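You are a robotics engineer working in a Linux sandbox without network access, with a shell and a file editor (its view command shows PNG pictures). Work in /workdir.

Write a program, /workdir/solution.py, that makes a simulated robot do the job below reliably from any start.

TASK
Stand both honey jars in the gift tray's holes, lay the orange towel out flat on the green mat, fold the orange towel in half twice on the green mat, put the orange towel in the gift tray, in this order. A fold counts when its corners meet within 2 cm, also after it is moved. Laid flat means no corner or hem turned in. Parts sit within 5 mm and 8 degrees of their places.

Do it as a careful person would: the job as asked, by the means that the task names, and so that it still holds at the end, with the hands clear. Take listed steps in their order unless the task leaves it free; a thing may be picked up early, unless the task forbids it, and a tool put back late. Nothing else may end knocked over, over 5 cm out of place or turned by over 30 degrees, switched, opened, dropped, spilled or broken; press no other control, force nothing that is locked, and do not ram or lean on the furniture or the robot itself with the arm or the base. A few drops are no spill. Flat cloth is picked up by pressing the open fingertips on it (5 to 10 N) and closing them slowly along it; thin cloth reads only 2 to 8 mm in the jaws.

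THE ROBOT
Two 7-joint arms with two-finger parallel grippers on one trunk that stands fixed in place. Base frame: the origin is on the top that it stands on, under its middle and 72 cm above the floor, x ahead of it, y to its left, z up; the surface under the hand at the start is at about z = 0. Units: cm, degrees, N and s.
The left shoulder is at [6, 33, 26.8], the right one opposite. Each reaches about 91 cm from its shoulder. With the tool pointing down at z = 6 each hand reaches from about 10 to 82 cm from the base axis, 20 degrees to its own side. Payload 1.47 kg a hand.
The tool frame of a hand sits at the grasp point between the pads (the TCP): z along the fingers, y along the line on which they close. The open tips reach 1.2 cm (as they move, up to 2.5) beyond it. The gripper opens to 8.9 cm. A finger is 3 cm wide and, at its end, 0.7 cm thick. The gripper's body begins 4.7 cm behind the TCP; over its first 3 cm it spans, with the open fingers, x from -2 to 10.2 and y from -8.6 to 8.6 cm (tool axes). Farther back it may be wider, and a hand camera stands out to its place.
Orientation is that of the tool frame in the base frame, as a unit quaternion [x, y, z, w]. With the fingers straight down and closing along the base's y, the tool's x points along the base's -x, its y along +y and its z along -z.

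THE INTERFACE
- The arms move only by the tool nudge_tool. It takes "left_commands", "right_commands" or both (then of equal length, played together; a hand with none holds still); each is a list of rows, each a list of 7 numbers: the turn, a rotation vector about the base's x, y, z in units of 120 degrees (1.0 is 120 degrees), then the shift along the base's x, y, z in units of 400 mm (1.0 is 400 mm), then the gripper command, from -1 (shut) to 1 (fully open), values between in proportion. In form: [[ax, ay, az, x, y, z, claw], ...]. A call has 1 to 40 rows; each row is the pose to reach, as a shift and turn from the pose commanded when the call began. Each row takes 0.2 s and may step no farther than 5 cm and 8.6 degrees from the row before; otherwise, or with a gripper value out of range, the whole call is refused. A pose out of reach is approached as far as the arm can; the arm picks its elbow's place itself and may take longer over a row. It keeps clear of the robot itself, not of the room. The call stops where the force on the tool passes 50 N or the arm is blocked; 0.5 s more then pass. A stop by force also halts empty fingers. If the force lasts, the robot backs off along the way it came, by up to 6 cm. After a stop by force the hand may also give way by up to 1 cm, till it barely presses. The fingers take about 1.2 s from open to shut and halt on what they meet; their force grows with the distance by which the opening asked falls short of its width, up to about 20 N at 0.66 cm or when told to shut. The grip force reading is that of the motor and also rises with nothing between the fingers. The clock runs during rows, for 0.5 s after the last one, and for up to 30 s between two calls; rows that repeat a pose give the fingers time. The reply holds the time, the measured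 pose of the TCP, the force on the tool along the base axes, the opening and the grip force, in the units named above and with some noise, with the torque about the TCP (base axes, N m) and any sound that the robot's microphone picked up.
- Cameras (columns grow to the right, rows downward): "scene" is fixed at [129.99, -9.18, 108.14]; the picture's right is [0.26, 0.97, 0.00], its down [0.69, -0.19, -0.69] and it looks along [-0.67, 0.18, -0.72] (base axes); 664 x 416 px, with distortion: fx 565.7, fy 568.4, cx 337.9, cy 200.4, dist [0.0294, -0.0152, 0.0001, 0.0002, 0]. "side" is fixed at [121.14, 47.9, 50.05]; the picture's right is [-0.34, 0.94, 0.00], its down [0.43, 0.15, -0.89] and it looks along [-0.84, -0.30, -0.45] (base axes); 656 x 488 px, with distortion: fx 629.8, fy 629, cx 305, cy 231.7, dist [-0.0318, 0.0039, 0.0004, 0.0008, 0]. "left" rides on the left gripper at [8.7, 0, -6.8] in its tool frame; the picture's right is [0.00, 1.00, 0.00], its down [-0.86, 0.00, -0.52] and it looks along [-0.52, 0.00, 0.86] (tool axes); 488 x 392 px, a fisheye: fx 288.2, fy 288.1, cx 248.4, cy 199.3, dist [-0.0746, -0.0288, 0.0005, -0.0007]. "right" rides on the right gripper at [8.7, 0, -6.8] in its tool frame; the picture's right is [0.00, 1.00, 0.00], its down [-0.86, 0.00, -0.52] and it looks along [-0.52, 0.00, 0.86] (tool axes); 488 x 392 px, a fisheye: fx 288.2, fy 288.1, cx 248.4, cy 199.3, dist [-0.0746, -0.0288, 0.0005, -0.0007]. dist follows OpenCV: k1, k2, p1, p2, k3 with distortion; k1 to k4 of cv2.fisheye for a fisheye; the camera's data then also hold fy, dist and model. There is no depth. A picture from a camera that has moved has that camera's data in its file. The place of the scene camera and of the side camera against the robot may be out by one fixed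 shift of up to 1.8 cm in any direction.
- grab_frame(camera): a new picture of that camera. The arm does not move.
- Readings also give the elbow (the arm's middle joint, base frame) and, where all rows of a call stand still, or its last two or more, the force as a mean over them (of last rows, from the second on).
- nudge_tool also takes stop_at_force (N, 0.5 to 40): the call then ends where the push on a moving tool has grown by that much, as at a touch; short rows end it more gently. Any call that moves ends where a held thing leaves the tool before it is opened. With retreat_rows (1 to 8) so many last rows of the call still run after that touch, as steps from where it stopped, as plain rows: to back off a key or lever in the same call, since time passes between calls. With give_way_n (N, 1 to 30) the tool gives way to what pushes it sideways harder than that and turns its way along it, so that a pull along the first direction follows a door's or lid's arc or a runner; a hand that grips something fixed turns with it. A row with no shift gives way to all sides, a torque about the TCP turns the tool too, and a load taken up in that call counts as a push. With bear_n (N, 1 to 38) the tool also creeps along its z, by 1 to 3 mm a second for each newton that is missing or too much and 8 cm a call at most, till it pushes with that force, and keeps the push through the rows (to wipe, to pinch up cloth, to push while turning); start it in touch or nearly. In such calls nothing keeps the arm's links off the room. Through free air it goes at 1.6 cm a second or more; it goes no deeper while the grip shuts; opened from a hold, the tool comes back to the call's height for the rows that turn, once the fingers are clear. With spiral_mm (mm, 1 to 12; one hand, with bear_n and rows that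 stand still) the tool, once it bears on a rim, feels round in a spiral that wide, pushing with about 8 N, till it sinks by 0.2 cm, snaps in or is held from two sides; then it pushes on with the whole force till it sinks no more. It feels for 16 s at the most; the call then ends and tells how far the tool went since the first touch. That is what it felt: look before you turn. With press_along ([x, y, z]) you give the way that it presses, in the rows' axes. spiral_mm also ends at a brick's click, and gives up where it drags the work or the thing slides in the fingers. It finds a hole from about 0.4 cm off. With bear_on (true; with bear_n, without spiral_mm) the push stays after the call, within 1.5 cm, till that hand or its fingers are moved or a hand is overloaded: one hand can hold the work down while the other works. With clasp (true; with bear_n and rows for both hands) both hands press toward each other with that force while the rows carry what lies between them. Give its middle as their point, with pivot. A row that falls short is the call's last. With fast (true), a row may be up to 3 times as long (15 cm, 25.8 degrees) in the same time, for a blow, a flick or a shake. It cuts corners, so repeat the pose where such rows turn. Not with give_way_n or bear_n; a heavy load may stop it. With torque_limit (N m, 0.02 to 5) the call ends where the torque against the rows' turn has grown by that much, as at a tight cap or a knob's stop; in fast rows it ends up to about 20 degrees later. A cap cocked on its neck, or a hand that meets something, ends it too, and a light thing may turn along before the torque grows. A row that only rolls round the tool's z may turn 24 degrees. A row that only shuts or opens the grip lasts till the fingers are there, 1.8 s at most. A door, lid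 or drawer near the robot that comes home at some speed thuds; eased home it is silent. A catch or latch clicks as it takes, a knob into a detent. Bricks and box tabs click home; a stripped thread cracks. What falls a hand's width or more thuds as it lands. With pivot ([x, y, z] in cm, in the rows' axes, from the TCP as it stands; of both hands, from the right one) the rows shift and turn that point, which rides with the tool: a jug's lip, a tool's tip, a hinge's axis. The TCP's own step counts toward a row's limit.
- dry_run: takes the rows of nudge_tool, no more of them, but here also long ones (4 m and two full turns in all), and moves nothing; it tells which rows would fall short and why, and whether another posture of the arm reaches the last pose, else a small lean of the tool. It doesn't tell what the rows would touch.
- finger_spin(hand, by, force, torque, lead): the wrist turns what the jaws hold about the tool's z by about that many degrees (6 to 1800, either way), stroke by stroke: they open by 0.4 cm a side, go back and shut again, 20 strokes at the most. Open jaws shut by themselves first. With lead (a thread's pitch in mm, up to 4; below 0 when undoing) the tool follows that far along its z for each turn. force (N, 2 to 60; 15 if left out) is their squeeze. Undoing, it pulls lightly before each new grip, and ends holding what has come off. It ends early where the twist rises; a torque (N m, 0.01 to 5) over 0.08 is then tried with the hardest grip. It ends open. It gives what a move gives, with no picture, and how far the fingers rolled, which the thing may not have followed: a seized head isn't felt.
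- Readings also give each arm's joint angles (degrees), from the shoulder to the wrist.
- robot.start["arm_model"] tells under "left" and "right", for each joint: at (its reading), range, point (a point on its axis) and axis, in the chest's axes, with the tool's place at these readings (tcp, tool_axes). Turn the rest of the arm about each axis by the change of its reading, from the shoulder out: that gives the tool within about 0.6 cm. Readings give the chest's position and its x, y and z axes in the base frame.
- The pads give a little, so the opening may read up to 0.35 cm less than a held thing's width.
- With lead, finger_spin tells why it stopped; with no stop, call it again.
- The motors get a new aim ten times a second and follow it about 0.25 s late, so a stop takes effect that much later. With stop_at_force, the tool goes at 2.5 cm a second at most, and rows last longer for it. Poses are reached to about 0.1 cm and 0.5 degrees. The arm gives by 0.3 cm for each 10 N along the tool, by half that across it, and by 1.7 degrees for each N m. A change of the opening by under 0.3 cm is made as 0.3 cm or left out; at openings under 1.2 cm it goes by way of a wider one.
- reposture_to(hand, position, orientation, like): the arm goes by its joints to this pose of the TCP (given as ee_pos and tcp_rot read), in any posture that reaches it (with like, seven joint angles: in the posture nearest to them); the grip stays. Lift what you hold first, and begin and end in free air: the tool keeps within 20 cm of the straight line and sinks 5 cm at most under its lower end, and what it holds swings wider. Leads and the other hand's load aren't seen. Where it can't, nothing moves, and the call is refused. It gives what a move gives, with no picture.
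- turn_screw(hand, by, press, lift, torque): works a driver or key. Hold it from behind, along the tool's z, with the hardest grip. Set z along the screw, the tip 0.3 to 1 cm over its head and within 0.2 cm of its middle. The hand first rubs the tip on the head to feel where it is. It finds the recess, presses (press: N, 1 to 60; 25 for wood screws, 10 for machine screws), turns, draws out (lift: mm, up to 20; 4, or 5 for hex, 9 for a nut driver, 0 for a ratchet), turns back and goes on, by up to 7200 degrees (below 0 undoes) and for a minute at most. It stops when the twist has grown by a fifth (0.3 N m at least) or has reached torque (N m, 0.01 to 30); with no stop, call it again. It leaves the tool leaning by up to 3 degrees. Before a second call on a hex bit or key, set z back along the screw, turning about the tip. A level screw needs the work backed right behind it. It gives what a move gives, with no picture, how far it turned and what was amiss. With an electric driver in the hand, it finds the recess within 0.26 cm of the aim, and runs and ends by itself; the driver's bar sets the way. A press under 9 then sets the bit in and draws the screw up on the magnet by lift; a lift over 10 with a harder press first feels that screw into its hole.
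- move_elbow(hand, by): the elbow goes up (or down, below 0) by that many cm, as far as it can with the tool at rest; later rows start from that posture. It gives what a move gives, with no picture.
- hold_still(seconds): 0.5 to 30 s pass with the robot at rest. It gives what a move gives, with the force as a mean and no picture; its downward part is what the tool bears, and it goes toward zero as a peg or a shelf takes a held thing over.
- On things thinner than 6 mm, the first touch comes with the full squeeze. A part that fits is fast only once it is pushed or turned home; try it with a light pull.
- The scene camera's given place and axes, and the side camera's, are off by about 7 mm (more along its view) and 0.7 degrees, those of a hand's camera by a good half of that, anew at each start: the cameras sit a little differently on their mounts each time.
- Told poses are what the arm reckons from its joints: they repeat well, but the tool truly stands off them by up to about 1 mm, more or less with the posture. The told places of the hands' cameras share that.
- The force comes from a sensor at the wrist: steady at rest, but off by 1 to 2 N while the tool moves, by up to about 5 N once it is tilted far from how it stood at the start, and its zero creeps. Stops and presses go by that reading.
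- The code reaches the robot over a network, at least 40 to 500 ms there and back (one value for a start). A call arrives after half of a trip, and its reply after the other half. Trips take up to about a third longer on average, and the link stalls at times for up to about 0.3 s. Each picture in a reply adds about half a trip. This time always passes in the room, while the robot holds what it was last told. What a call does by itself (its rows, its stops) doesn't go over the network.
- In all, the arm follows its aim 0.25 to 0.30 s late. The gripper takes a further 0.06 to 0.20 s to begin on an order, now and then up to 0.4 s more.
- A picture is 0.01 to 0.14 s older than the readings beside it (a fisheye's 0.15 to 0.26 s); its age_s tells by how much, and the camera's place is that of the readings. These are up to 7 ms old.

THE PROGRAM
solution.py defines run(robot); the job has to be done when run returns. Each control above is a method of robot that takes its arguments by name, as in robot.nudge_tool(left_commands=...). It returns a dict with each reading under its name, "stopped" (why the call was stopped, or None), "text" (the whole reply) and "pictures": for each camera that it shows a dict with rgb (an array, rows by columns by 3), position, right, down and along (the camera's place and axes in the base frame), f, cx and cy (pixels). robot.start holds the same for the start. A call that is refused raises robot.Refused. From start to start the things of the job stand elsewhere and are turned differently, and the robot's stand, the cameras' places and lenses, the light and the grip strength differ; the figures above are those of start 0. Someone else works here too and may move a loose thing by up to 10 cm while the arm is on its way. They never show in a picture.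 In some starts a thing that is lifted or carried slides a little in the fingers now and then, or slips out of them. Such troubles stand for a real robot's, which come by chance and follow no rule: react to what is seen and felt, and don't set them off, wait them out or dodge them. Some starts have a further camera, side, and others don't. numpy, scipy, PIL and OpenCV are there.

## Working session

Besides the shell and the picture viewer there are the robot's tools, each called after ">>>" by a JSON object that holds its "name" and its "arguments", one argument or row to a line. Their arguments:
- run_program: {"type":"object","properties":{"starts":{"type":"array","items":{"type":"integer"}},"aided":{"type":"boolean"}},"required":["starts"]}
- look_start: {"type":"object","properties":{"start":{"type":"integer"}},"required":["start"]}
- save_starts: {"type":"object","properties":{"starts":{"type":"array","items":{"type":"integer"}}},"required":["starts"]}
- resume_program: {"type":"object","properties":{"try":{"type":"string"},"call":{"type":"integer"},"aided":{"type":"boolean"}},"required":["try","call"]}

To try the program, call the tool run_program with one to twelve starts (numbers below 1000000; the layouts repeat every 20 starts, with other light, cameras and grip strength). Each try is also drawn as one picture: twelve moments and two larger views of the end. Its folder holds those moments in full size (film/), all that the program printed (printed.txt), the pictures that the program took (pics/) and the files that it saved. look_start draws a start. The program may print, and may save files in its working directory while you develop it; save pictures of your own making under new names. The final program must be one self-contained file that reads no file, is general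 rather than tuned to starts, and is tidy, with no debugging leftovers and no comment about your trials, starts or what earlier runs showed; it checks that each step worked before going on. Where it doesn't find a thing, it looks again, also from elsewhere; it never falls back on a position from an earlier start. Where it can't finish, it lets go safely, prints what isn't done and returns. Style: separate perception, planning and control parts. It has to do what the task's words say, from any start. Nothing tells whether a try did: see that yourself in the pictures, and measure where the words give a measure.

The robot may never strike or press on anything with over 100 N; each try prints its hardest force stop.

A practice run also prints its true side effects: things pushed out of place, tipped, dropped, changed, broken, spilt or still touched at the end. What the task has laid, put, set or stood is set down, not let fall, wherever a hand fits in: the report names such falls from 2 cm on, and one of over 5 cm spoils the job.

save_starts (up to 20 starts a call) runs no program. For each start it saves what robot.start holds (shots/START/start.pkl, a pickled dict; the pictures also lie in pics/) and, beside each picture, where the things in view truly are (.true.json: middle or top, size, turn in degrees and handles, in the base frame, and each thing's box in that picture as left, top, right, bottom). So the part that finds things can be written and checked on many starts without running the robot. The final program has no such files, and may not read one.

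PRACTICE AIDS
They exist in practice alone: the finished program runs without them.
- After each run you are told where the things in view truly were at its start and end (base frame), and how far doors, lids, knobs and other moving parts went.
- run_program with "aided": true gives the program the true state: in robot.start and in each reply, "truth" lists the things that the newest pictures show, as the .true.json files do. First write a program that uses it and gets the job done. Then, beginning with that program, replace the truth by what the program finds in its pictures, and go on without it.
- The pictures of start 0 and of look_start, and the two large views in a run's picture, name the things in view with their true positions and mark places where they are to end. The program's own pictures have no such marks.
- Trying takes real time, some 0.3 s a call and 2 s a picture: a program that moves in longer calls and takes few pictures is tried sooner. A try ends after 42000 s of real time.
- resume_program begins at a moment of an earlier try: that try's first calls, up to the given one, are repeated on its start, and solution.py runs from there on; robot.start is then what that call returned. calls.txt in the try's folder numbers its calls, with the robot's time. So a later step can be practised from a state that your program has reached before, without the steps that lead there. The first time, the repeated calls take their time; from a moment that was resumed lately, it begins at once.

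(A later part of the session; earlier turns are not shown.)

```bash
cd /workdir && cat src/c_planning.py src/d_control.py
```

```text
# ----------------------------------------------------------------- planning

def pose(xy, z, yaw=180., lean=(0., 0.), gap=0.):
    """A hand's pose. At yaw 180 its camera is on the far side; lean is where and how far the fingers point."""
    return np.array([xy[0], xy[1], z, yaw, lean[0], lean[1], gap], float)


def changed(old, xy=None, z=None, yaw=None, lean=None, gap=None, shift=(0., 0., 0.)):
    new = old.copy()
    for part, value in ((slice(0, 2), xy), (2, z), (3, yaw), (slice(4, 6), lean), (6, gap)):
        if value is not None:
            new[part] = value
    new[:3] += shift
    return new


def raised(old, by):
    return changed(old, shift=(0., 0., by))


def orientation(p):
    lean = Rotation.from_rotvec([p[5], -p[4], 0], degrees=True)
    return lean * Rotation.from_euler('z', p[3], degrees=True) * Rotation.from_quat([0, 1, 0, 0])


def nearest_hand(xy):
    return min(HANDS, key=lambda hand: np.linalg.norm(xy - SHOULDER[hand]))


def easy_yaw(hand, xy):
    """The yaw at which the wrist is in the middle of its range."""
    return bearing(xy - SHOULDER[hand]) + 180.


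def lean_to_reach(hand, xy):
    """Close to its shoulder or to the trunk a hand has to point its fingers toward them."""
    inward = SHOULDER[hand] - xy
    return (unit(inward) * np.interp(np.linalg.norm(inward), [11., 14., 22.], [36., 22., 0.])
            - unit(xy) * np.interp(np.linalg.norm(xy), [8., 15.], [20., 0.]))


def fingertips(hand, xy, height=0., yaw=180., gap=0., lean=(0., 0.)):
    """The pose that has the fingertips at that height over xy."""
    p = pose(xy, height, yaw, lean + lean_to_reach(hand, np.asarray(xy)), gap)
    length = np.interp(gap, [4., 5., 6., 7., 8., FULL_GAP], [2.5, 2.4, 2.25, 2., 1.65, 1.2])
    p[:3] -= orientation(p).apply([0, 0, length])
    return raised(p, np.abs(orientation(p).as_matrix()[2, :2]) @ [1.2, .7])


def watching(xy, height, yaw=180., pitch=13.):
    """The pose that has the camera at that height over xy; at a pitch of 31 it looks straight down."""
    p = pose(xy, height, yaw, -pitch * heading(yaw), FULL_GAP)
    p[:3] -= orientation(p).apply(CAMERA_IN_TOOL)
    return p


def parked(hand):
    return pose(SHOULDER[hand] * [1, 1.55] + [25, 0], 28., gap=FULL_GAP)


def way_round(hand, start, goal, height, parts=5):
    """Up to the height, in an arc round the shoulder, and down to the goal."""
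    def polar(p):
        out = p[:2] - SHOULDER[hand]
        lean = complex(*p[4:6]) / complex(*heading(p[3]))
        return np.array([np.linalg.norm(out), bearing(out), max(p[2], height), p[3], lean.real, lean.imag])

    way = [changed(start, z=max(start[2], height))]
    for radius, azimuth, z, yaw, ahead, aside in np.linspace(polar(start), polar(goal), parts + 1)[1:]:
        lean = ahead * heading(yaw) + aside * heading(yaw + 90)
        way.append(pose(SHOULDER[hand] + radius * heading(azimuth), z, yaw, lean, goal[6]))
    return way + [goal]


def jar_walls(jars):
    return np.array([[*(jar + JAR_RADIUS * heading(angle)), z]
                     for jar in jars for angle in range(0, 360, 20) for z in (4., 6., 8.1)]).reshape(-1, 3)


def compartment_of(tray):
    return Rectangle(tray.place(*COMPARTMENT), nearest_turn(tray.turn, 0.), COMPARTMENT_SIZE)


def tray_rims(tray):
    return np.concatenate([np.linspace([*a, TRAY_RIM], [*b, TRAY_RIM], 40)
                           for corners in (tray.corners(), compartment_of(tray).corners())
                           for a, b in zip(corners, np.roll(corners, 1, 0))])


def clearance(grip, obstacles):
    """The room between the open gripper at that pose and those points."""
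    points = (obstacles - grip[:3]) @ orientation(grip).as_matrix()
    boxes = (([-1.5, -4.6, 0.], [1.5, 4.6, 2.5]), ([-1.5, -6., -2.], [1.5, 6., 0.]),
             ([-2., -8.6, -4.7], [2., 8.6, -2.]), ([-2., -8.6, -12.], [12., 8.6, -4.7]))
    return min(np.linalg.norm(points - np.clip(points, low, high), axis=1).min(initial=2.) for low, high in boxes)


def jar_grips(hand, jar, hole, others):
    """Pairs of poses, for taking the jar and for setting it in the hole, that keep it upright; the best first."""
    def choices(place, z, pitch):
        needed = lean_to_reach(hand, place)
        for off in range(-90, 91, 15):
            yaw = easy_yaw(hand, place) + off
            grip = pose(place, z, yaw, pitch * heading(yaw), JAR_GAP)
            room = clearance(grip, jar_walls(others))
            if room > .4 and grip[4:6] @ unit(needed) >= np.linalg.norm(needed) - 2:
                yield abs(off) / 30 - 2 * room, grip

    pairs = [(pitch / 5 + cost + more, take, put) for pitch in (0., 12., 20., 26., 32.)
             for cost, take in choices(jar, JAR_GRIP, pitch)
             for more, put in choices(hole, JAR_GRIP + TRAY_FLOOR, pitch)]
    return [pair[1:] for pair in sorted(pairs, key=lambda pair: pair[0])]


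def rightings(hand, middle, axis, spot, obstacles):
    """Pairs of poses for taking a fallen jar and for holding it over the spot, turned by up to 90 degrees toward upright."""
    tilt, easy = np.degrees(np.arccos(axis[2])), easy_yaw(hand, middle[:2])
    turn, needed = tilt if tilt < 80 else 90. if tilt < 105 else tilt - 90., lean_to_reach(hand, middle[:2])
    lids = [bearing(axis)] if 15 < tilt < 165 else easy + np.array([180., 135., 225., 90., 270.])
    for side, lid, depth in product((1, -1), lids, (1., 1.9)):
        yaw = nearest_turn(lid + 90. + 90. * side, easy, 360.)
        pitch = np.clip(needed @ heading(yaw), side * turn - 70., side * turn + 45.)
        take = pose(middle[:2], middle[2], yaw, needed + (pitch - needed @ heading(yaw)) * heading(yaw), JAR_GAP)
        take[:3] += (.3 + axis[2]) * axis - orientation(take).apply([0, 0, depth])
        if abs(yaw - easy) < 150. and clearance(take, obstacles) > .15:
            pitch -= side * turn
            yaw = easy_yaw(hand, spot) - 90. * (pitch < -15.)
            yield take, pose(spot, 9., yaw, pitch * heading(yaw))


def freeing(hand, middle, axis, spot, obstacles):
    """Poses between which the fingers, astride a lying jar, slide it into the open."""
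    offsets = middle[:2] - obstacles[:, :2]
    distances = np.linalg.norm(offsets, axis=1)
    shift = 3.5 * unit(unit(distances ** -4) @ offsets) if distances.min() < 8. else 6. * unit(spot - middle[:2])
    yaw = nearest_turn(bearing(axis), easy_yaw(hand, middle[:2]))
    return [fingertips(hand, xy, middle[2] + .75 * JAR_RADIUS, yaw, 3.5) for xy in (middle[:2], middle[:2] + shift)]


def distance_to_way(way, xy):
    points = np.concatenate([np.linspace(a[:2], b[:2], 8) for a, b in zip(way, way[1:])])
    return np.linalg.norm(points - xy, axis=1).min()


def both_hands(middle, span, height, line=-90., yaw=180., lean=(0., 0.), gap=0.):
    """Poses for both hands, span apart; line is the bearing from the left fingertips to the right ones."""
    half = heading(line) * span / 2
    return {hand: fingertips(hand, middle + side * half, height, yaw, gap, lean) for hand, side in zip(HANDS, (-1, 1))}


def in_turn(*stations):
    """Joins poses for several hands into a way for each."""
    return {hand: [station[hand] for station in stations] for hand in stations[0]}


def tip_grip(hand, tip, inward, gap):
    """The pose for pinching a corner that lies alone."""
    at = tip + (gap / 2 + .2) * inward
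    return fingertips(hand, at, 0., nearest_turn(bearing(inward) + 90., (easy_yaw(hand, at) + 180) / 2), gap)


def laying_down(start, end, span, hanging):
    """Stations that trail cloth from both hands, from start toward end.

    The way sinks at 45 degrees, but less steeply while the cloth touches down, so that its hem is drawn out.
    """
    length, along, drop = np.linalg.norm(end - start), unit(end - start), hanging + 1.2
    spare = max(length - drop, 3.)
    for part in np.linspace(0, 1, 9):
        done = min(part * drop + spare * np.interp(part, [0, .25, 1], [0, .6, 1]), length)
        yield both_hands(start + along * done, span, hanging + 2. - part * drop)


def wrists_have_room(station):
    wrists = {hand: (p[:3] - orientation(p).apply([0, 0, WRIST_TO_TOOL]))[:2] for hand, p in station.items()}
    return all(np.linalg.norm(wrist - SHOULDER[hand]) > 21.5 and np.linalg.norm(wrist) > 14.5
               for hand, wrist in wrists.items())


def combing(sheet, span, brink, crease, most_roll):
    """Stations that take a sheet, lifted by its middle line, to lie doubled with its crease at that place.

    The halves are turned to face the robot, hung over the table's edge and drawn back across it, which keeps
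    them straight and together. The hands roll toward the halves, so that the outer one isn't drawn shorter.
    """
    hanging, y = sheet.size[1] / 2, crease[1]

    def across(x, height, roll):
        return both_hands(np.array([x, y]), span, height, yaw=90., lean=(roll, 0.))

    roll = next((roll for roll in range(most_roll, 0, -5) if wrists_have_room(across(crease[0], 1., roll))), 0)
    turning = np.linspace([*sheet.middle, sheet.turn], [min(brink - 8., 46.), y, -90.], 7)
    return [*(both_hands(np.array(xy), span, hanging + 1.5, line, line + 180.) for *xy, line in turning),
            *[across(brink + 3., hanging + 1.5, most_roll + 10.)] * 3, across(brink + 3., .57 * hanging, most_roll + 10.),
            across(brink - .77 * hanging, .57 * hanging, roll + 10.), across(crease[0], 1., roll)]


def on_inner_finger(xy, outward, roll, gap):
    """The pose that has the inner finger's edge on xy; the outer finger is raised by the roll."""
    p = pose(xy, .5, bearing(outward) + 90., roll * outward, gap)
    p[:3] -= orientation(p).apply([0, gap / 2, 2.5])
    return p


def scooping(spine, outward):
    """Poses in which one finger holds a packet down behind its spine while the other curls the spine up."""
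    return [on_inner_finger(spine - 2.5 * outward, outward, roll, gap)
            for roll, gap in ((-6., 3.8), (-8., 2.2), (15., 1.7), (25., 1.))]


def over_the_rim(compartment):
    """The low way on which a packet, held by its spine, is drawn into the compartment from its minus y side."""
    onward = compartment.axes()[1]
    return [fingertips('left', compartment.place(0., y), height, compartment.turn + 180., lean=-roll * onward)
            for y, height, roll in ((-19.6, 5, 25), (-13.6, 9, 35), (-7.6, 10, 45), (-2.6, 8, 45), (2.6, 5, 40), (5.8, 1.8, 25))]


def spreading_place(mat):
    """Where the towel is to lie flat: far out on the mat, and a little askew if it has to pass the robot's foot."""
    size = np.array([TOWEL_WIDTH, TOWEL_LENGTH])
    far, right = min(mat.corners()[:, 0].max() - 3.7, 56.), mat.corners()[:, 1].min() + 3.
    foot = SHOULDER['left'][0] + FOOT_RADIUS
    if far - TOWEL_WIDTH > foot:
        return Rectangle(size / 2 + [far - TOWEL_WIDTH, right], 0., size)
    return Rectangle(size / 2 + [foot - 1.3, right], -5., size)


# ------------------------------------------------------------------ control

class Arms:
    """Moves the two hands along straight lines between poses and keeps the newest readings."""

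    def __init__(self, robot):
        self.robot = robot
        self.readings = dict(robot.start)
        self.aim = {}
        for hand in HANDS:
            self.aim[hand] = pose((0, 0), 0, gap=FULL_GAP)
            self.adopt_measured(hand)

    def at(self, hand):
        return np.array(self.readings[hand + '_ee_pos'], float)

    def turned(self, hand):
        return Rotation.from_quat(self.readings[hand + '_tcp_rot'])

    def tips(self, hand):
        return self.at(hand) + self.turned(hand).apply([0, 0, 2.5])

    def span(self):
        return np.linalg.norm(self.tips('left') - self.tips('right'))

    def width(self, hand):
        return self.readings[hand + '_grip_width']

    def call(self, control, **arguments):
        try:
            reply = getattr(self.robot, control)(**arguments)
        except self.robot.Refused as refusal:
            raise Setback(f'{control} was refused: {refusal}')
        self.readings.update(reply)
        return reply

    def adopt_measured(self, hand):
        fingers = self.turned(hand).apply([0, 0, 1])
        lean = unit(fingers[:2]) * np.degrees(np.arccos(np.clip(-fingers[2], -1, 1)))
        upright = Rotation.from_rotvec([-lean[1], lean[0], 0], degrees=True) * self.turned(hand)
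        yaw = nearest_turn(bearing(upright.apply([-1, 0, 0])), self.aim[hand][3], 360.)
        self.aim[hand] = pose(self.at(hand), self.at(hand)[2], yaw, lean, self.aim[hand][6])

    def commands(self, paths):
        rows = {}
        for hand, poses in paths.items():
            back = self.turned(hand).inv()
            rows[hand + '_commands'] = [
                [*((orientation(p) * back).as_rotvec(degrees=True) / 120).tolist(),
                 *((p[:3] - self.at(hand)) / 40).tolist(),
                 float(np.clip(2 * p[6] / FULL_GAP - 1, -1, 1))] for p in poses]
        return rows

    def interpolate(self, ways, step, turn):
        """Cuts the ways, lists of poses of equal length for each hand, into rows that keep in step."""
        paths = {hand: [] for hand in ways}
        last = {hand: changed(self.aim[hand], xy=self.at(hand)[:2], z=self.at(hand)[2]) for hand in ways}
        for stops in zip(*ways.values()):
            stops = dict(zip(ways, stops))
            legs = [stops[hand] - last[hand] for hand in ways]
            count = int(np.ceil(max(max(np.linalg.norm(d[:3]) / step, (abs(d[3]) + np.linalg.norm(d[4:6])) / turn, 1)
                                    for d in legs)))
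            for hand, d in zip(ways, legs):
                paths[hand] += [last[hand] + d * k / count for k in range(1, count + 1)]
            last = stops
        return paths

    def follow(self, ways, step=4.5, turn=7., **options):
        """Moves through the ways and returns why the move was stopped, or None."""
        paths = self.interpolate(ways, step, turn)
        count = len(next(iter(paths.values())))
        for first in range(0, count, 40):
            part = {hand: poses[first:first + 40] for hand, poses in paths.items()}
            stopped = self.call('nudge_tool', **self.commands(part), **options)['stopped']
            for hand, poses in part.items():
                self.aim[hand] = poses[-1].copy()
            if stopped or 'bear_n' in options or any(self.is_off(hand) for hand in part):
                for hand in part:
                    self.adopt_measured(hand)
                return stopped or (None if 'bear_n' in options else 'fell short')
        return None

    def is_off(self, hand):
        twist = (orientation(self.aim[hand]) * self.turned(hand).inv()).magnitude()
        return np.linalg.norm(self.aim[hand][:3] - self.at(hand)) > 1.5 or np.degrees(twist) > 3

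    def can_follow(self, ways):
        return 'fall short' not in self.robot.dry_run(**self.commands(self.interpolate(ways, 60., 60.)))['text']

    def reposture(self, hand, goal):
        """Goes to the pose with the elbow straight up and the wrist in the middle of its range."""
        azimuth, mirror = bearing(goal[:2] - SHOULDER[hand]), np.sign(SHOULDER[hand][1])
        like = [-mirror * azimuth, -15., 0., 110., 0., 75., mirror * (goal[3] - azimuth - 180.)]
        self.call('reposture_to', hand=hand, position=goal[:3].tolist(),
                  orientation=orientation(goal).as_quat().tolist(), like=np.array(like).tolist())
        self.aim[hand] = changed(goal, gap=self.aim[hand][6])
        self.adopt_measured(hand)

    def contortion(self, hand):
        """How awkwardly the arm stands: over 1 with the elbow far out to one side or the wrist flipped over."""
        wrist = self.at(hand) - self.turned(hand).apply([0, 0, WRIST_TO_TOOL])
        aside = (self.readings[hand + '_elbow'][:2] - SHOULDER[hand]) @ normal(unit(wrist[:2] - SHOULDER[hand]))
        return max(abs(aside) / 24., abs(self.readings[hand + '_joint angles'][4]) / 125.)


class Hands(Arms):
    """What the hands can do with jars and cloth. A skill that doesn't work raises Setback."""

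    def move(self, ways, **options):
        stopped = self.follow(ways, **options)
        if stopped:
            raise Setback(stopped)

    def travel(self, goals, height=16.):
        """Takes empty hands to their goals over everything that stands on the table."""
        def ways():
            return {hand: way_round(hand, self.aim[hand], goal, height) + [goal] for hand, goal in goals.items()}

        if max(map(self.contortion, goals)) > 1. or self.follow(ways()):
            self.rest(list(goals))
            self.move(ways())

    def rest(self, hands):
        """Takes empty hands aside and there, well apart, brings their arms out of any awkward posture."""
        stuck = self.follow({hand: way_round(hand, self.aim[hand], parked(hand), 18.) for hand in hands})
        if stuck:
            for hand in sorted(hands, key=lambda hand: np.linalg.norm(self.at(hand) - parked(hand)[:3])) * 2:
                out = self.at(hand)[:2] - SHOULDER[hand]
                xy = SHOULDER[hand] + unit(out) * np.clip(np.linalg.norm(out), 28., 34.)
                self.follow({hand: [changed(self.aim[hand], z=max(self.at(hand)[2], 14.))]})
                self.follow({hand: [changed(self.aim[hand], xy=xy, z=24.)]})
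                self.follow({hand: way_round(hand, self.aim[hand], parked(hand), 18.)})
        for hand in hands:
            if (stuck or self.contortion(hand) > .4) and self.at(hand)[2] > 18. and self.span() > 42.:
                with suppress(Setback):
                    self.reposture(hand, parked(hand))

    def picture(self, hand, goal, **others):
        self.travel({hand: goal, **others})
        return self.snapshot(hand)

    def snapshot(self, hand):
        return self.call('grab_frame', camera=hand)['pictures'][hand]

    def set_gap(self, hands, gap):
        self.follow({hand: [changed(self.aim[hand], gap=gap)] * 2 for hand in hands})

    def lower(self, hand, goal, force):
        """Goes to the goal unless the hand touches something first, and tells whether it did."""
        return self.follow({hand: [goal]}, step=.5, stop_at_force=force) is not None

    def let_go(self, hands, gap=4.):
        self.set_gap(hands, gap)
        up = {hand: [raised(self.aim[hand], 6.)] for hand in hands}
        if self.follow(up):
            self.follow(up)

    def take_jar(self, hand, grip):
        self.travel({hand: raised(grip, 5.3)}, 12.)
        if self.lower(hand, grip, 5.):
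            raise Setback('the fingers met something beside the jar')
        self.set_gap([hand], 0.)
        if abs(self.width(hand) - 2 * JAR_RADIUS) > .5:
            raise Setback('the jar is not in the fingers')

    def seat_jar(self, hand, seated):
        """Lowers the held jar into a hole, feeling for it if the jar lands on the rim."""
        self.lower(hand, raised(seated, -.6), 4.)
        if 1.4 < self.at(hand)[2] - seated[2] < 2.8:
            self.follow({hand: [self.aim[hand]] * 3}, bear_n=8., spiral_mm=5., press_along=[0, 0, -1])
        if self.at(hand)[2] > seated[2] + 1.6:
            raise Setback('the jar did not go into the hole')

    def reach_down(self, poses):
        self.travel({hand: raised(p, 5.) for hand, p in poses.items()}, 12.)
        self.move({hand: [raised(p, .45)] for hand, p in poses.items()}, step=2.)

    def rise(self, hands, by=6.):
        self.move({hand: [raised(self.aim[hand], by)] for hand in hands}, step=by / 3)

    def pinch(self, grips, force=7.):
        self.reach_down(grips)
        self.gather(grips, 1.3, force)

    def gather(self, hands, gathered, force):
        """Presses the open fingertips on the cloth, gathers a ridge between them, shuts on it and lifts it a little."""
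        self.follow({hand: [changed(self.aim[hand], gap=gap) for gap in np.linspace(self.aim[hand][6], gathered, 7)]
                     for hand in hands}, bear_n=force)
        self.set_gap(hands, 0.)
        self.rise(hands, 2.)
        self.check_held(hands)

    def scoop(self, hand, poses):
        self.reach_down({hand: poses[0]})
        for p in poses:
            self.follow({hand: list(np.linspace(self.aim[hand], p, 3))}, turn=4., bear_n=4., press_along=[0, 0, -1])
        self.follow({hand: [changed(raised(self.aim[hand], .2), gap=0.)] * 2})
        self.rise([hand], 1.)
        self.check_held([hand])

    def pin(self, hand):
        """Holds the cloth under the fingertips down till that hand is moved again."""
        self.follow({hand: [self.aim[hand]] * 2}, bear_n=8., bear_on=True, press_along=[0, 0, -1])

    def stroke(self, ways, force=4.):
        """Bears on the cloth under the fingertips, takes it along the ways and lifts off."""
        self.follow({hand: [self.aim[hand]] + [raised(p, .3) for p in way] for hand, way in ways.items()},
                    step=.8, turn=5., bear_n=force, press_along=[0, 0, -1])
        self.rise(ways)

    def holds(self, hand):
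        return self.aim[hand][6] < .5 and self.width(hand) >= ONE_LAYER

    def check_held(self, hands):
        if not all(self.holds(hand) for hand in hands):
            raise Setback('the fingers are empty')

    def put_back(self, hands):
        """Lowers the hands till they or what they hold touch down, and lets go."""
        self.follow({hand: [changed(self.aim[hand], z=3.1)] for hand in hands}, step=1., stop_at_force=4.)
        self.let_go(hands, max(4., *(self.width(hand) + 2.2 for hand in hands)))

    def carry(self, ways, step=3.):
        self.move(ways, step=step)
        self.check_held(ways)

    def stretch(self, middle, height, widest):
        """Draws the hands apart till the cloth between them is taut, and returns their distance."""
        if not self.follow(in_turn(both_hands(middle, widest, height)), step=.5, stop_at_force=2.5):
            raise Setback('the towel did not come taut')
        self.check_held(HANDS)
        return self.span() - .5
```

```bash
cd /workdir && cat src/e_job.py
```

```text
# ------------------------------------------------------------------ the job

class Job:
    def __init__(self, robot):
        self.hands = Hands(robot)
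        self.mounts = {hand: np.zeros(6) for hand in HANDS}
        self.mat = self.brink = self.tray = None

    # Looking

    def look(self, hand, goal, **others):
        return View(self.hands.picture(hand, goal, **others), self.mounts[hand])

    def search(self, what, lookouts, find):
        """Looks from one place after another till find makes the thing out."""
        for xy, height in lookouts:
            hand = nearest_hand(np.array(xy))
            other = HANDS[hand == 'left']
            found = find(self.look(hand, watching(xy, height), **{other: parked(other)}))
            if found is not None:
                return found
        raise Setback(f'{what} is nowhere to be seen')

    def survey(self):
        """Finds the mat, and by its straight sides how the hand cameras truly sit."""
        self.hands.reposture('right', pose((35, -30), 30))
        self.hands.reposture('left', pose((38, 22), 32))
        mat = self.search('the mat', [((40, 12), 46), ((40, -20), 46), ((40, 40), 46)], rough_mat)
        over = np.array([max(mat.middle[0], 32.), mat.middle[1]])
        pictures = [('left', self.hands.picture('left', watching(over, height, yaw, 31.), right=parked('right')))
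                    for height, yaw in ((44, 100), (46, 180), (38, 260))]
        mat = Rectangle.around(np.concatenate([mat_points(View(picture)) for _, picture in pictures]))
        pictures += [('right', self.hands.picture('right', watching(over - [0, 8], 42, yaw, 25.), left=parked('left')))
                     for yaw in (200, 265)]
        self.mat, self.mounts = fit_mat(pictures, mat)
        self.brink = find_brink(View(pictures[0][1], self.mounts['left']), self.mat)

    def beside_mat(self, x, y):
        return np.array([max(self.mat.middle[0] + x, 30.), self.mat.middle[1] + y])

    def locate_tray(self):
        lookouts = [(self.beside_mat(x, y), 44) for x, y in ((4, 37), (12, 30), (-4, 42), (4, -37))]
        self.tray = self.search('the tray', lookouts, find_tray)

    def loose_jars(self, hand, seated):
        """Where jars stand beside the tray; if there are none, one that has fallen is stood there first."""
        def find(view):
            lids = [lid for lid in find_lids(view, view.origin[:2], 32.)
                    if self.tray.outside(view.on_level(view.pixels(np.r_[lid, JAR_HEIGHT]), HOLE_RIM)) > -1.
                    and self.tray.outside(lid) > 1. and clear_of_robot(lid) > 0]
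            righted = (self.right_jar(hand, near, 5., seated) for near in ([] if lids else find_stray_jars(view, seated)))
            return lids or next(([jar] for jar in righted if jar is not None), None)

        lookouts = [(self.beside_mat(x, y), 40) for x, y in ((2, 14), (4, 42), (8, -5), (-8, 0), (0, -20), (-12, 55))]
        return self.search('a jar', lookouts, find)

    def silhouette(self, xy, height=46., hand='left', z=.3, **others):
        return towel_on_mat(self.look(hand, watching(xy, height), **others), self.mat, self.brink, z)

    def measure(self, expected, z=.3):
        """Looks at the towel where it should lie as that rectangle; returns its silhouette and true rectangle."""
        cloth = self.silhouette(expected.middle, min(max(expected.size) + 6., 46.), z=z, right=parked('right'))
        return cloth, cloth.rectangle(expected.size)

    def locate_heap(self):
        lookouts = [(self.beside_mat(x, y), 44) for x, y in ((5, -22), (5, 5), (15, -35), (-5, -40))]
        return self.search('the towel', lookouts, lambda view: find_heap(view, self.mat, self.tray))

    # The jars

    def stand_jars(self):
        self.locate_tray()
        hand = nearest_hand(self.tray.middle)
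        holes = sorted(HOLES, key=lambda hole: np.linalg.norm(self.tray.place(*hole) - SHOULDER[hand]))
        if np.linalg.norm(lean_to_reach(hand, self.tray.place(*holes[0]))) < 5:
            holes.reverse()
        for count, hole in enumerate(holes):
            self.fill_hole(hand, hole, holes[:count])

    def fill_hole(self, hand, hole, filled):
        for _ in range(7):
            place, seated = self.tray.place(*hole), [self.tray.place(*other) for other in filled]
            view = self.look(hand, fingertips(hand, place, 17., easy_yaw(hand, place), FULL_GAP))
            if any(np.linalg.norm(lid - place) < 1. for lid in find_lids(view, place, 5., JAR_HEIGHT + TRAY_FLOOR)):
                return
            try:
                place = find_hole(view, place)
                if place is None:
                    raise Setback('the hole is not where it was')
                self.move_jar(hand, place, seated)
            except Setback:
                self.free_hands()
                self.locate_tray()
                with suppress(Setback):
                    self.right_jar(hand, self.tray.place(*np.mean(HOLES, axis=0)), 9., seated)
                self.free_hands()
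        raise Setback('a jar does not stand in its hole')

    def move_jar(self, hand, hole, seated):
        jars = sorted(self.loose_jars(hand, seated), key=lambda jar: np.linalg.norm(jar - hole))
        others = jars[1:] + seated
        for take, put in jar_grips(hand, jars[0], hole, others)[:12]:
            if self.hands.can_follow({hand: way_round(hand, self.hands.aim[hand], take, 16.)
                                      + way_round(hand, take, put, 16.)}):
                break
        else:
            raise Setback('the jar is out of reach')
        view = self.look(hand, changed(take, z=19., gap=FULL_GAP))
        lids = [lid for lid in find_lids(view, jars[0], 14.) if all(np.linalg.norm(lid - other) > 2. for other in others)]
        if not lids:
            self.right_jar(hand, jars[0], 9., others)
        lids = [lid for lid in lids if np.linalg.norm(lid - jars[0]) < 2.]
        if not lids:
            raise Setback('the jar is not where it was')
        take = changed(take, xy=lids[0])
        self.hands.take_jar(hand, take)
        take, put = changed(take, gap=0.), changed(put, gap=0.)
        way = way_round(hand, take, raised(put, 5.), JAR_GRIP + TRAY_RIM + 2.)
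        if any(distance_to_way(way, other) < 8.2 for other in others):
            way = way_round(hand, take, raised(put, 5.), JAR_GRIP + JAR_HEIGHT + 3.)
        self.hands.carry({hand: way})
        try:
            self.hands.seat_jar(hand, put)
        except Setback:
            self.hands.carry({hand: way_round(hand, self.hands.aim[hand], raised(take, 3.), 18.)})
            raise
        self.hands.let_go([hand], JAR_GAP - .3)

    def right_jar(self, hand, near, reach, seated):
        """Stands the jar that has fallen near that place on the mat and returns where; None if there is no jar."""
        hands, spot = self.hands, SHOULDER[hand] + 46. * unit(self.mat.middle + [13., -15.] - SHOULDER[hand])
        obstacles = np.r_[tray_rims(self.tray), jar_walls(seated)]
        for _ in range(6):
            over = SHOULDER[hand] + unit(near - SHOULDER[hand]) * np.clip(np.linalg.norm(near - SHOULDER[hand]), 19., 62.)
            views = [self.look(hand, fingertips(hand, over, 20., easy_yaw(hand, over) + off, FULL_GAP)) for off in (-90, 0, 90)]
            jar = fit_jar(views, near, reach, seated)
            if jar is None:
                return None
            middle, axis = jar
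            if axis[2] > .95 and np.linalg.norm(middle[:2] - spot) < 6.:
                return middle[:2]
            for take, put in rightings(hand, middle, axis, spot, obstacles):
                if hands.can_follow({hand: way_round(hand, hands.aim[hand], take, 16.)}):
                    hands.take_jar(hand, take)
                    hands.carry({hand: way_round(hand, hands.aim[hand], put, 17. if self.tray.outside(near) < 9. else 8.)})
                    hands.put_back([hand])
                    hands.rest([hand])
                    near, reach = spot, 7.
                    break
            else:
                start, end = freeing(hand, middle, axis, spot, obstacles)
                hands.reach_down({hand: raised(start, .5)})
                hands.stroke({hand: [end]}, 3.)
                near, reach = end[:2], 7.
        raise Setback('a jar lies on its side')

    # Spreading the towel

    def insist(self, hands, pinch):
        """Calls pinch, with the number of the try, till it doesn't fail."""
        for count in range(2):
            try:
                return pinch(count)
            except Setback:
                self.hands.put_back([hand for hand in hands if self.hands.at(hand)[2] < 8.] or hands)
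        return pinch(2)

    def take_tip(self, hand, over, direction, **others):
        """Pinches the corner that sticks out farthest in that direction."""
        def pinch(count):
            tip = self.silhouette(over, 36., hand, **others).tip(direction)
            self.hands.pinch({hand: tip_grip(hand, *tip, 4.2 + count)})

        self.insist([hand], pinch)

    def lane(self):
        """The x along which the towel is trailed, well away from the table's edge."""
        return min(self.brink - 19., 36.)

    def trail(self, hand):
        """Trails the towel, held anywhere, over the mat; the left hand takes the corner that comes last."""
        x, y = self.lane(), self.mat.middle[1]
        side, first, clear = (1, y + 22., 42.) if hand == 'left' else (-1, y - 33., 24.)
        top = pose((x, first), 42.)
        self.hands.carry({hand: [changed(self.hands.aim[hand], z=clear), top, top, top, pose((x, first - 2 * side), 39.),
                                 pose((x, first - 42 * side), 21.), pose((x, first - 49 * side), 4.)]})
        self.hands.let_go([hand], 6.)
        self.take_tip('left', (max(x, 31.), y + 5. * side - 5.), heading(90 * side), right=parked('right'))

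    def take_heap(self, hand, heap):
        """Pinches the towel anywhere."""
        grip, other = fingertips(hand, heap, .3, 180., 7.), HANDS[hand == 'left']
        self.hands.travel({other: parked(other), hand: raised(grip, 7.)})
        self.hands.lower(hand, grip, 4.)
        self.hands.gather([hand], 2., 5.)

    def take_corner(self):
        """Gets a corner of the towel into the left hand."""
        if not any(map(self.hands.holds, HANDS)):
            heap = self.locate_heap()
            if self.mat.outside(heap) < -6.:
                self.take_tip('left', (max(heap[0], 32.), heap[1]), heading(-55.), right=parked('right'))
            else:
                self.take_heap('left' if heap[1] > self.mat.middle[1] else 'right', heap)
        if self.hands.holds('right'):
            self.trail('right')

    def take_diagonal(self, middle):
        """From one corner in the left hand to opposite corners in both; returns their distance."""
        hands, x = self.hands, self.lane() - 1.
        top, over = fingertips('left', (x, -2.), 53., lean=25. * heading(-50)), (max(x + 1., 31.), 8.)
        for _ in range(4):
            hands.carry({'left': [changed(hands.aim['left'], z=max(hands.aim['left'][2], 24.)), top, top, top,
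                                  raised(top, -2.), pose((x + 1., 32), 37.), pose((x + 1., 37), 29.)]})
            tail = None
            with suppress(Setback):
                tail = self.silhouette(over, 36., 'right').tip(heading(-90))[0]
            if tail is None or tail[1] > 18.:
                hands.travel({'right': parked('right')})
                self.trail('left')
                continue
            self.take_tip('right', over, heading(-90))
            hands.carry(in_turn(both_hands(middle, 30., 30.)))
            span = hands.stretch(middle, 30., 55.)
            if span > TOWEL_LENGTH - 2.:
                return span
            self.keep_towel_in('right')
            self.trail('right')
        raise Setback('the hands do not get opposite corners')

    def take_long_hem(self):
        """From any heap to both hands holding the ends of a long hem; returns their distance."""
        hands, near = self.hands, min(self.brink - 24., 25.)
        y = self.mat.middle[1] + near - 29.
        start, end = np.array([min(self.brink - 4., 53.), y]), np.array([near, y])
        self.take_corner()
        span = self.take_diagonal(start)
        self.lay(start, end, span, 25.)
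        hands.carry(in_turn(*[both_hands(end, span - 3., 7.)] * 2))
        view = View(hands.snapshot('right'), self.mounts['right'])
        hand, side = ('left', 1) if stripe_bearing(view, end + [3.5, 14. - span / 2]) > 0 else ('right', -1)
        hands.carry(in_turn(both_hands(end, span, .8)))
        hands.let_go([hand])
        self.take_tip(hand, (min(start[0] - 7., 44.), y + 8. * side), heading(25 * side))

        middle = np.array([30., self.mat.middle[1] - 1.])
        hands.carry(in_turn(both_hands(middle, 26., 34.)))
        span = hands.stretch(middle, 34., 45.)
        if span < TOWEL_WIDTH - 1.:
            raise Setback('the hands do not hold a long hem')
        return span

    def lay(self, start, end, span, hanging):
        first, *stations = laying_down(start, end, span, hanging)
        self.hands.carry(in_turn(first, first))
        self.hands.carry(in_turn(*stations), step=2.5)

    def spread(self):
        """Lays the towel flat and returns its rectangle.

        The held hem is let go just beyond the table's edge, where its creases fall open, and then drawn back.
        One hand or the other has the towel all that time.
        """
        place, hands = spreading_place(self.mat), self.hands
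        end = np.array([self.brink + 2.5, max(place.middle[1], self.mat.middle[1] - 2.)])
        span = self.take_long_hem()
        self.lay(np.array([max(end[0] - TOWEL_WIDTH - 9., 19.), end[1]]), end, span, TOWEL_WIDTH - 1.)
        hands.let_go(['left'])
        cloth = self.silhouette((self.brink - 16., end[1] + 3.), 42.)
        seen = cloth.rectangle(place.size)
        if abs(seen.size[1] - TOWEL_LENGTH) > 6. or cloth.outline[:, 0].min() > self.brink - 17.:
            raise Setback('the towel did not open out')

        sheet = replace(seen, middle=seen.place((TOWEL_WIDTH - seen.size[0]) / 2, 0.), size=place.size)
        spots = {'left': (-13., 9.), 'right': (-13., -16.)} if place.turn else {'left': (-12.5, 16.), 'right': (-12.5, -16.)}
        hands.reach_down({'left': fingertips('left', sheet.place(*spots['left']))})
        hands.pin('left')
        hands.let_go(['right'])
        hands.reach_down({'right': fingertips('right', sheet.place(*spots['right']))})
        hands.stroke({hand: [fingertips(hand, place.place(*spot))] for hand, spot in spots.items()})
        return self.smooth_corners(place)

    def smooth_corners(self, sheet):
        """Strokes out the corners that are bent or turned in, and returns the flat towel's rectangle."""
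        for tolerance in (.55, .8, None):
            cloth, sheet = self.measure(replace(sheet, size=np.array([TOWEL_WIDTH, TOWEL_LENGTH])))
            bent = [corner for corner in sheet.corners()
                    if tolerance and cloth.missing(corner) > tolerance and clear_of_robot(corner) > 6.]
            if not bent or cloth.flaw(sheet) > 7. or sheet.size[1] < TOWEL_LENGTH - 2.5:
                break
            for corner in bent:
                self.smooth_corner(sheet, corner)
        if cloth.flaw(sheet) > 1. or np.abs(sheet.size - [TOWEL_WIDTH, TOWEL_LENGTH]).max() > .9:
            raise Setback('the towel does not lie flat')
        return sheet

    def smooth_corner(self, sheet, corner):
        """One hand holds the long hem down while the other strokes along it and out over the corner."""
        end, side = np.sign(sheet.local(corner))
        hand, other = HANDS[::int(side)]

        def on_hem(which, inside):
            return fingertips(which, corner - np.array([1.4 * end, inside * side]) @ sheet.axes(), 0., 180. + sheet.turn)

        self.hands.reach_down({hand: on_hem(hand, 9.), other: on_hem(other, 31.)})
        self.hands.pin(other)
        self.hands.stroke({hand: [on_hem(hand, -1.5)]}, 3.)
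        self.hands.rise([other])

    # Folding

    def lift_middle(self, sheet, doubled):
        """Pinches both ends of the sheet's middle line; tells whether all layers come up, and evenly."""
        hands, (gap, force) = self.hands, (5., 11.) if doubled else (4., 7.)
        try:
            hands.pinch(both_hands(sheet.middle, sheet.size[0] - 2.8, 0., sheet.turn, 180. + sheet.turn, gap=gap), force)
            hands.rise(HANDS, 3.)
            even = not doubled or is_even(
                [towel_on_mat(View(hands.snapshot(hand), self.mounts[hand]), self.mat, self.brink).sides(sheet, end)
                 for hand, end in zip(HANDS, (-1, 1))], sheet)
        except Setback:
            return False
        return even and all(1.5 * ONE_LAYER < hands.width(hand) < .8 for hand in HANDS)

    def smooth_middle(self, sheet):
        """Draws a ridge along the sheet's middle line flat again, and returns the sheet's new rectangle."""
        for x in (sheet.size[0] / 2 - 3., max(3. - sheet.size[0] / 2, 22. - sheet.middle[0])):
            start, end = (both_hands(sheet.place(x, 0.), span, 0., sheet.turn - 90., sheet.turn + 180., gap=1.5) for span in (20., 27.))
            self.hands.reach_down(start)
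            self.hands.stroke(in_turn(end), 3.)
        cloth, smoothed = self.measure(sheet)
        if cloth.flaw(smoothed) > 1.4 or np.abs(smoothed.size - sheet.size).max() > 1.2:
            raise Setback('the towel is out of shape')
        return smoothed

    def fold(self, sheet, doubled):
        """Folds the sheet in half along its own x and returns the new rectangle, whose crease faces the robot."""
        hands, size = self.hands, np.array([sheet.size[1] / 2, sheet.size[0]])
        for _ in range(5):
            if self.lift_middle(sheet, doubled):
                break
            hands.put_back(HANDS)
            sheet = self.smooth_middle(sheet)
        else:
            raise Setback('the towel does not come up evenly')
        crease = np.array([min(self.brink - 4., 56.) - size[0], max(self.mat.corners()[:, 1].min() + size[1] / 2 + 1.5, 0.)])
        hands.carry(in_turn(*combing(sheet, hands.span(), self.brink, crease, 35 if doubled else 20)), step=2.2)
        hands.set_gap(HANDS, 3.)
        hands.move({hand: [changed(hands.aim[hand], shift=(-3., 0., 0.), lean=hands.aim[hand][4:6] - [7., 0.])] for hand in HANDS}, step=1.5)
        hands.rise(HANDS)
        hands.rest(HANDS)
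        cloth, folded = self.measure(Rectangle(crease + [size[0] / 2, 0.], 0., size), z=.6)
        if not is_neat(cloth, folded, size):
            raise Setback('the corners of the fold do not meet')
        return folded

    # Packing

    def pack(self, packet):
        """Turns the packet's spine to the tray, takes it by the spine and draws it in."""
        hands = self.hands
        self.locate_tray()
        compartment = compartment_of(self.tray)
        ready = Rectangle(compartment.place(0., -33.), compartment.turn, PACKET_SIZE)
        self.slide_packet(replace(packet, turn=packet.turn + 90.), ready, .3)

        def take_spine(_):
            packet = self.measure(ready, z=.6)[1]
            hands.scoop('left', scooping(packet.place(0., packet.size[1] / 2), heading(packet.turn + 90.)))

        self.insist(['left'], take_spine)
        hands.carry({'left': over_the_rim(compartment)}, step=2.)
        hands.let_go(['left'], 3.)
        for _ in range(3):
            cloth = towel_in_tray(self.look('left', watching(compartment.middle, 29.)), compartment)
            packet = cloth.rectangle(PACKET_SIZE)
            if not is_neat(cloth, packet, PACKET_SIZE):
                self.take_heap('left', packet.middle)
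                raise Setback('the folds came apart in the tray')
            if np.linalg.norm(packet.middle - compartment.middle) < .35 and abs(packet.turn - compartment.turn) < 4.:
                break
            self.slide_packet(packet, compartment, TRAY_FLOOR + .3)

    def slide_packet(self, start, goal, height):
        """Moves the packet with the open fingers on its middle; they close along the rectangles' own x."""
        first, last = (fingertips('left', place.middle, height, place.turn + 90., 7.8) for place in (start, goal))
        self.hands.reach_down({'left': first})
        self.hands.stroke({'left': [last]})

    # After a setback

    def bring_down(self, holding):
        """Takes the held towel over the mat and lowers it till it lies there."""
        hands = self.hands
        shift = [self.lane(), self.mat.middle[1] - 6.] - np.mean([hands.tips(hand)[:2] for hand in holding], axis=0)
        hands.follow({hand: [raised(hands.aim[hand], max(16. - hands.at(hand)[2], 0.))]
                      + [fingertips(hand, hands.tips(hand)[:2] + shift, z, hands.aim[hand][3])
                         for z in (max(hands.tips(hand)[2], 14.), 6.)] for hand in holding}, step=3.)

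    def keep_towel_in(self, hand):
        """Leaves the towel in that hand, or else in the other, and takes the free hand out of the way."""
        hands = self.hands
        if all(map(hands.holds, HANDS)):
            self.bring_down(HANDS)
        free = [HANDS[hand == 'left']] if hands.holds(hand) else [each for each in HANDS if not hands.holds(each)]
        hands.let_go(free, 6.)
        hands.rest(free)

    def free_hands(self):
        """Sets down whatever the hands hold and takes them aside."""
        hands = self.hands
        hands.call('hold_still', seconds=1.)
        holding = [hand for hand in HANDS if hands.holds(hand)]
        if holding and max(map(hands.width, holding)) < 3.:
            self.bring_down(holding)
        if holding:
            hands.put_back(holding)
        for hand in HANDS:
            if hands.at(hand)[2] < 16.:
                hands.let_go([hand], max(hands.width(hand), JAR_GAP))
        hands.rest(HANDS)

    def recover(self, keep_hold):
        """Gets ready to spread the towel anew; a corner that is still held saves looking for one."""
        if keep_hold:
            with suppress(Setback):
                return self.keep_towel_in('left')
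        self.free_hands()

    def fold_and_pack(self):
        """Goes through all steps of the towel, and from the beginning again where one does not come out well."""
        for attempt in range(ATTEMPTS):
            began = self.hands.readings['time']
            try:
                return self.pack(self.fold(self.fold(self.spread(), doubled=False), doubled=True))
            except Setback:
                if attempt == ATTEMPTS - 1:
                    raise
                self.recover(keep_hold=self.hands.readings['time'] - began > 30.)


def run(robot):
    job = Job(robot)
    steps = [(job.survey, 'find the mat'), (job.stand_jars, 'stand both jars in the holes'),
             (job.fold_and_pack, 'lay the towel flat, fold it twice and put it in the tray')]
    try:
        while steps:
            steps[0][0]()
            steps.pop(0)
    except Setback as setback:
        print(f'Not done, because {setback}:', '; '.join(name for _, name in steps))
    with suppress(Setback):
        job.free_hands()
```

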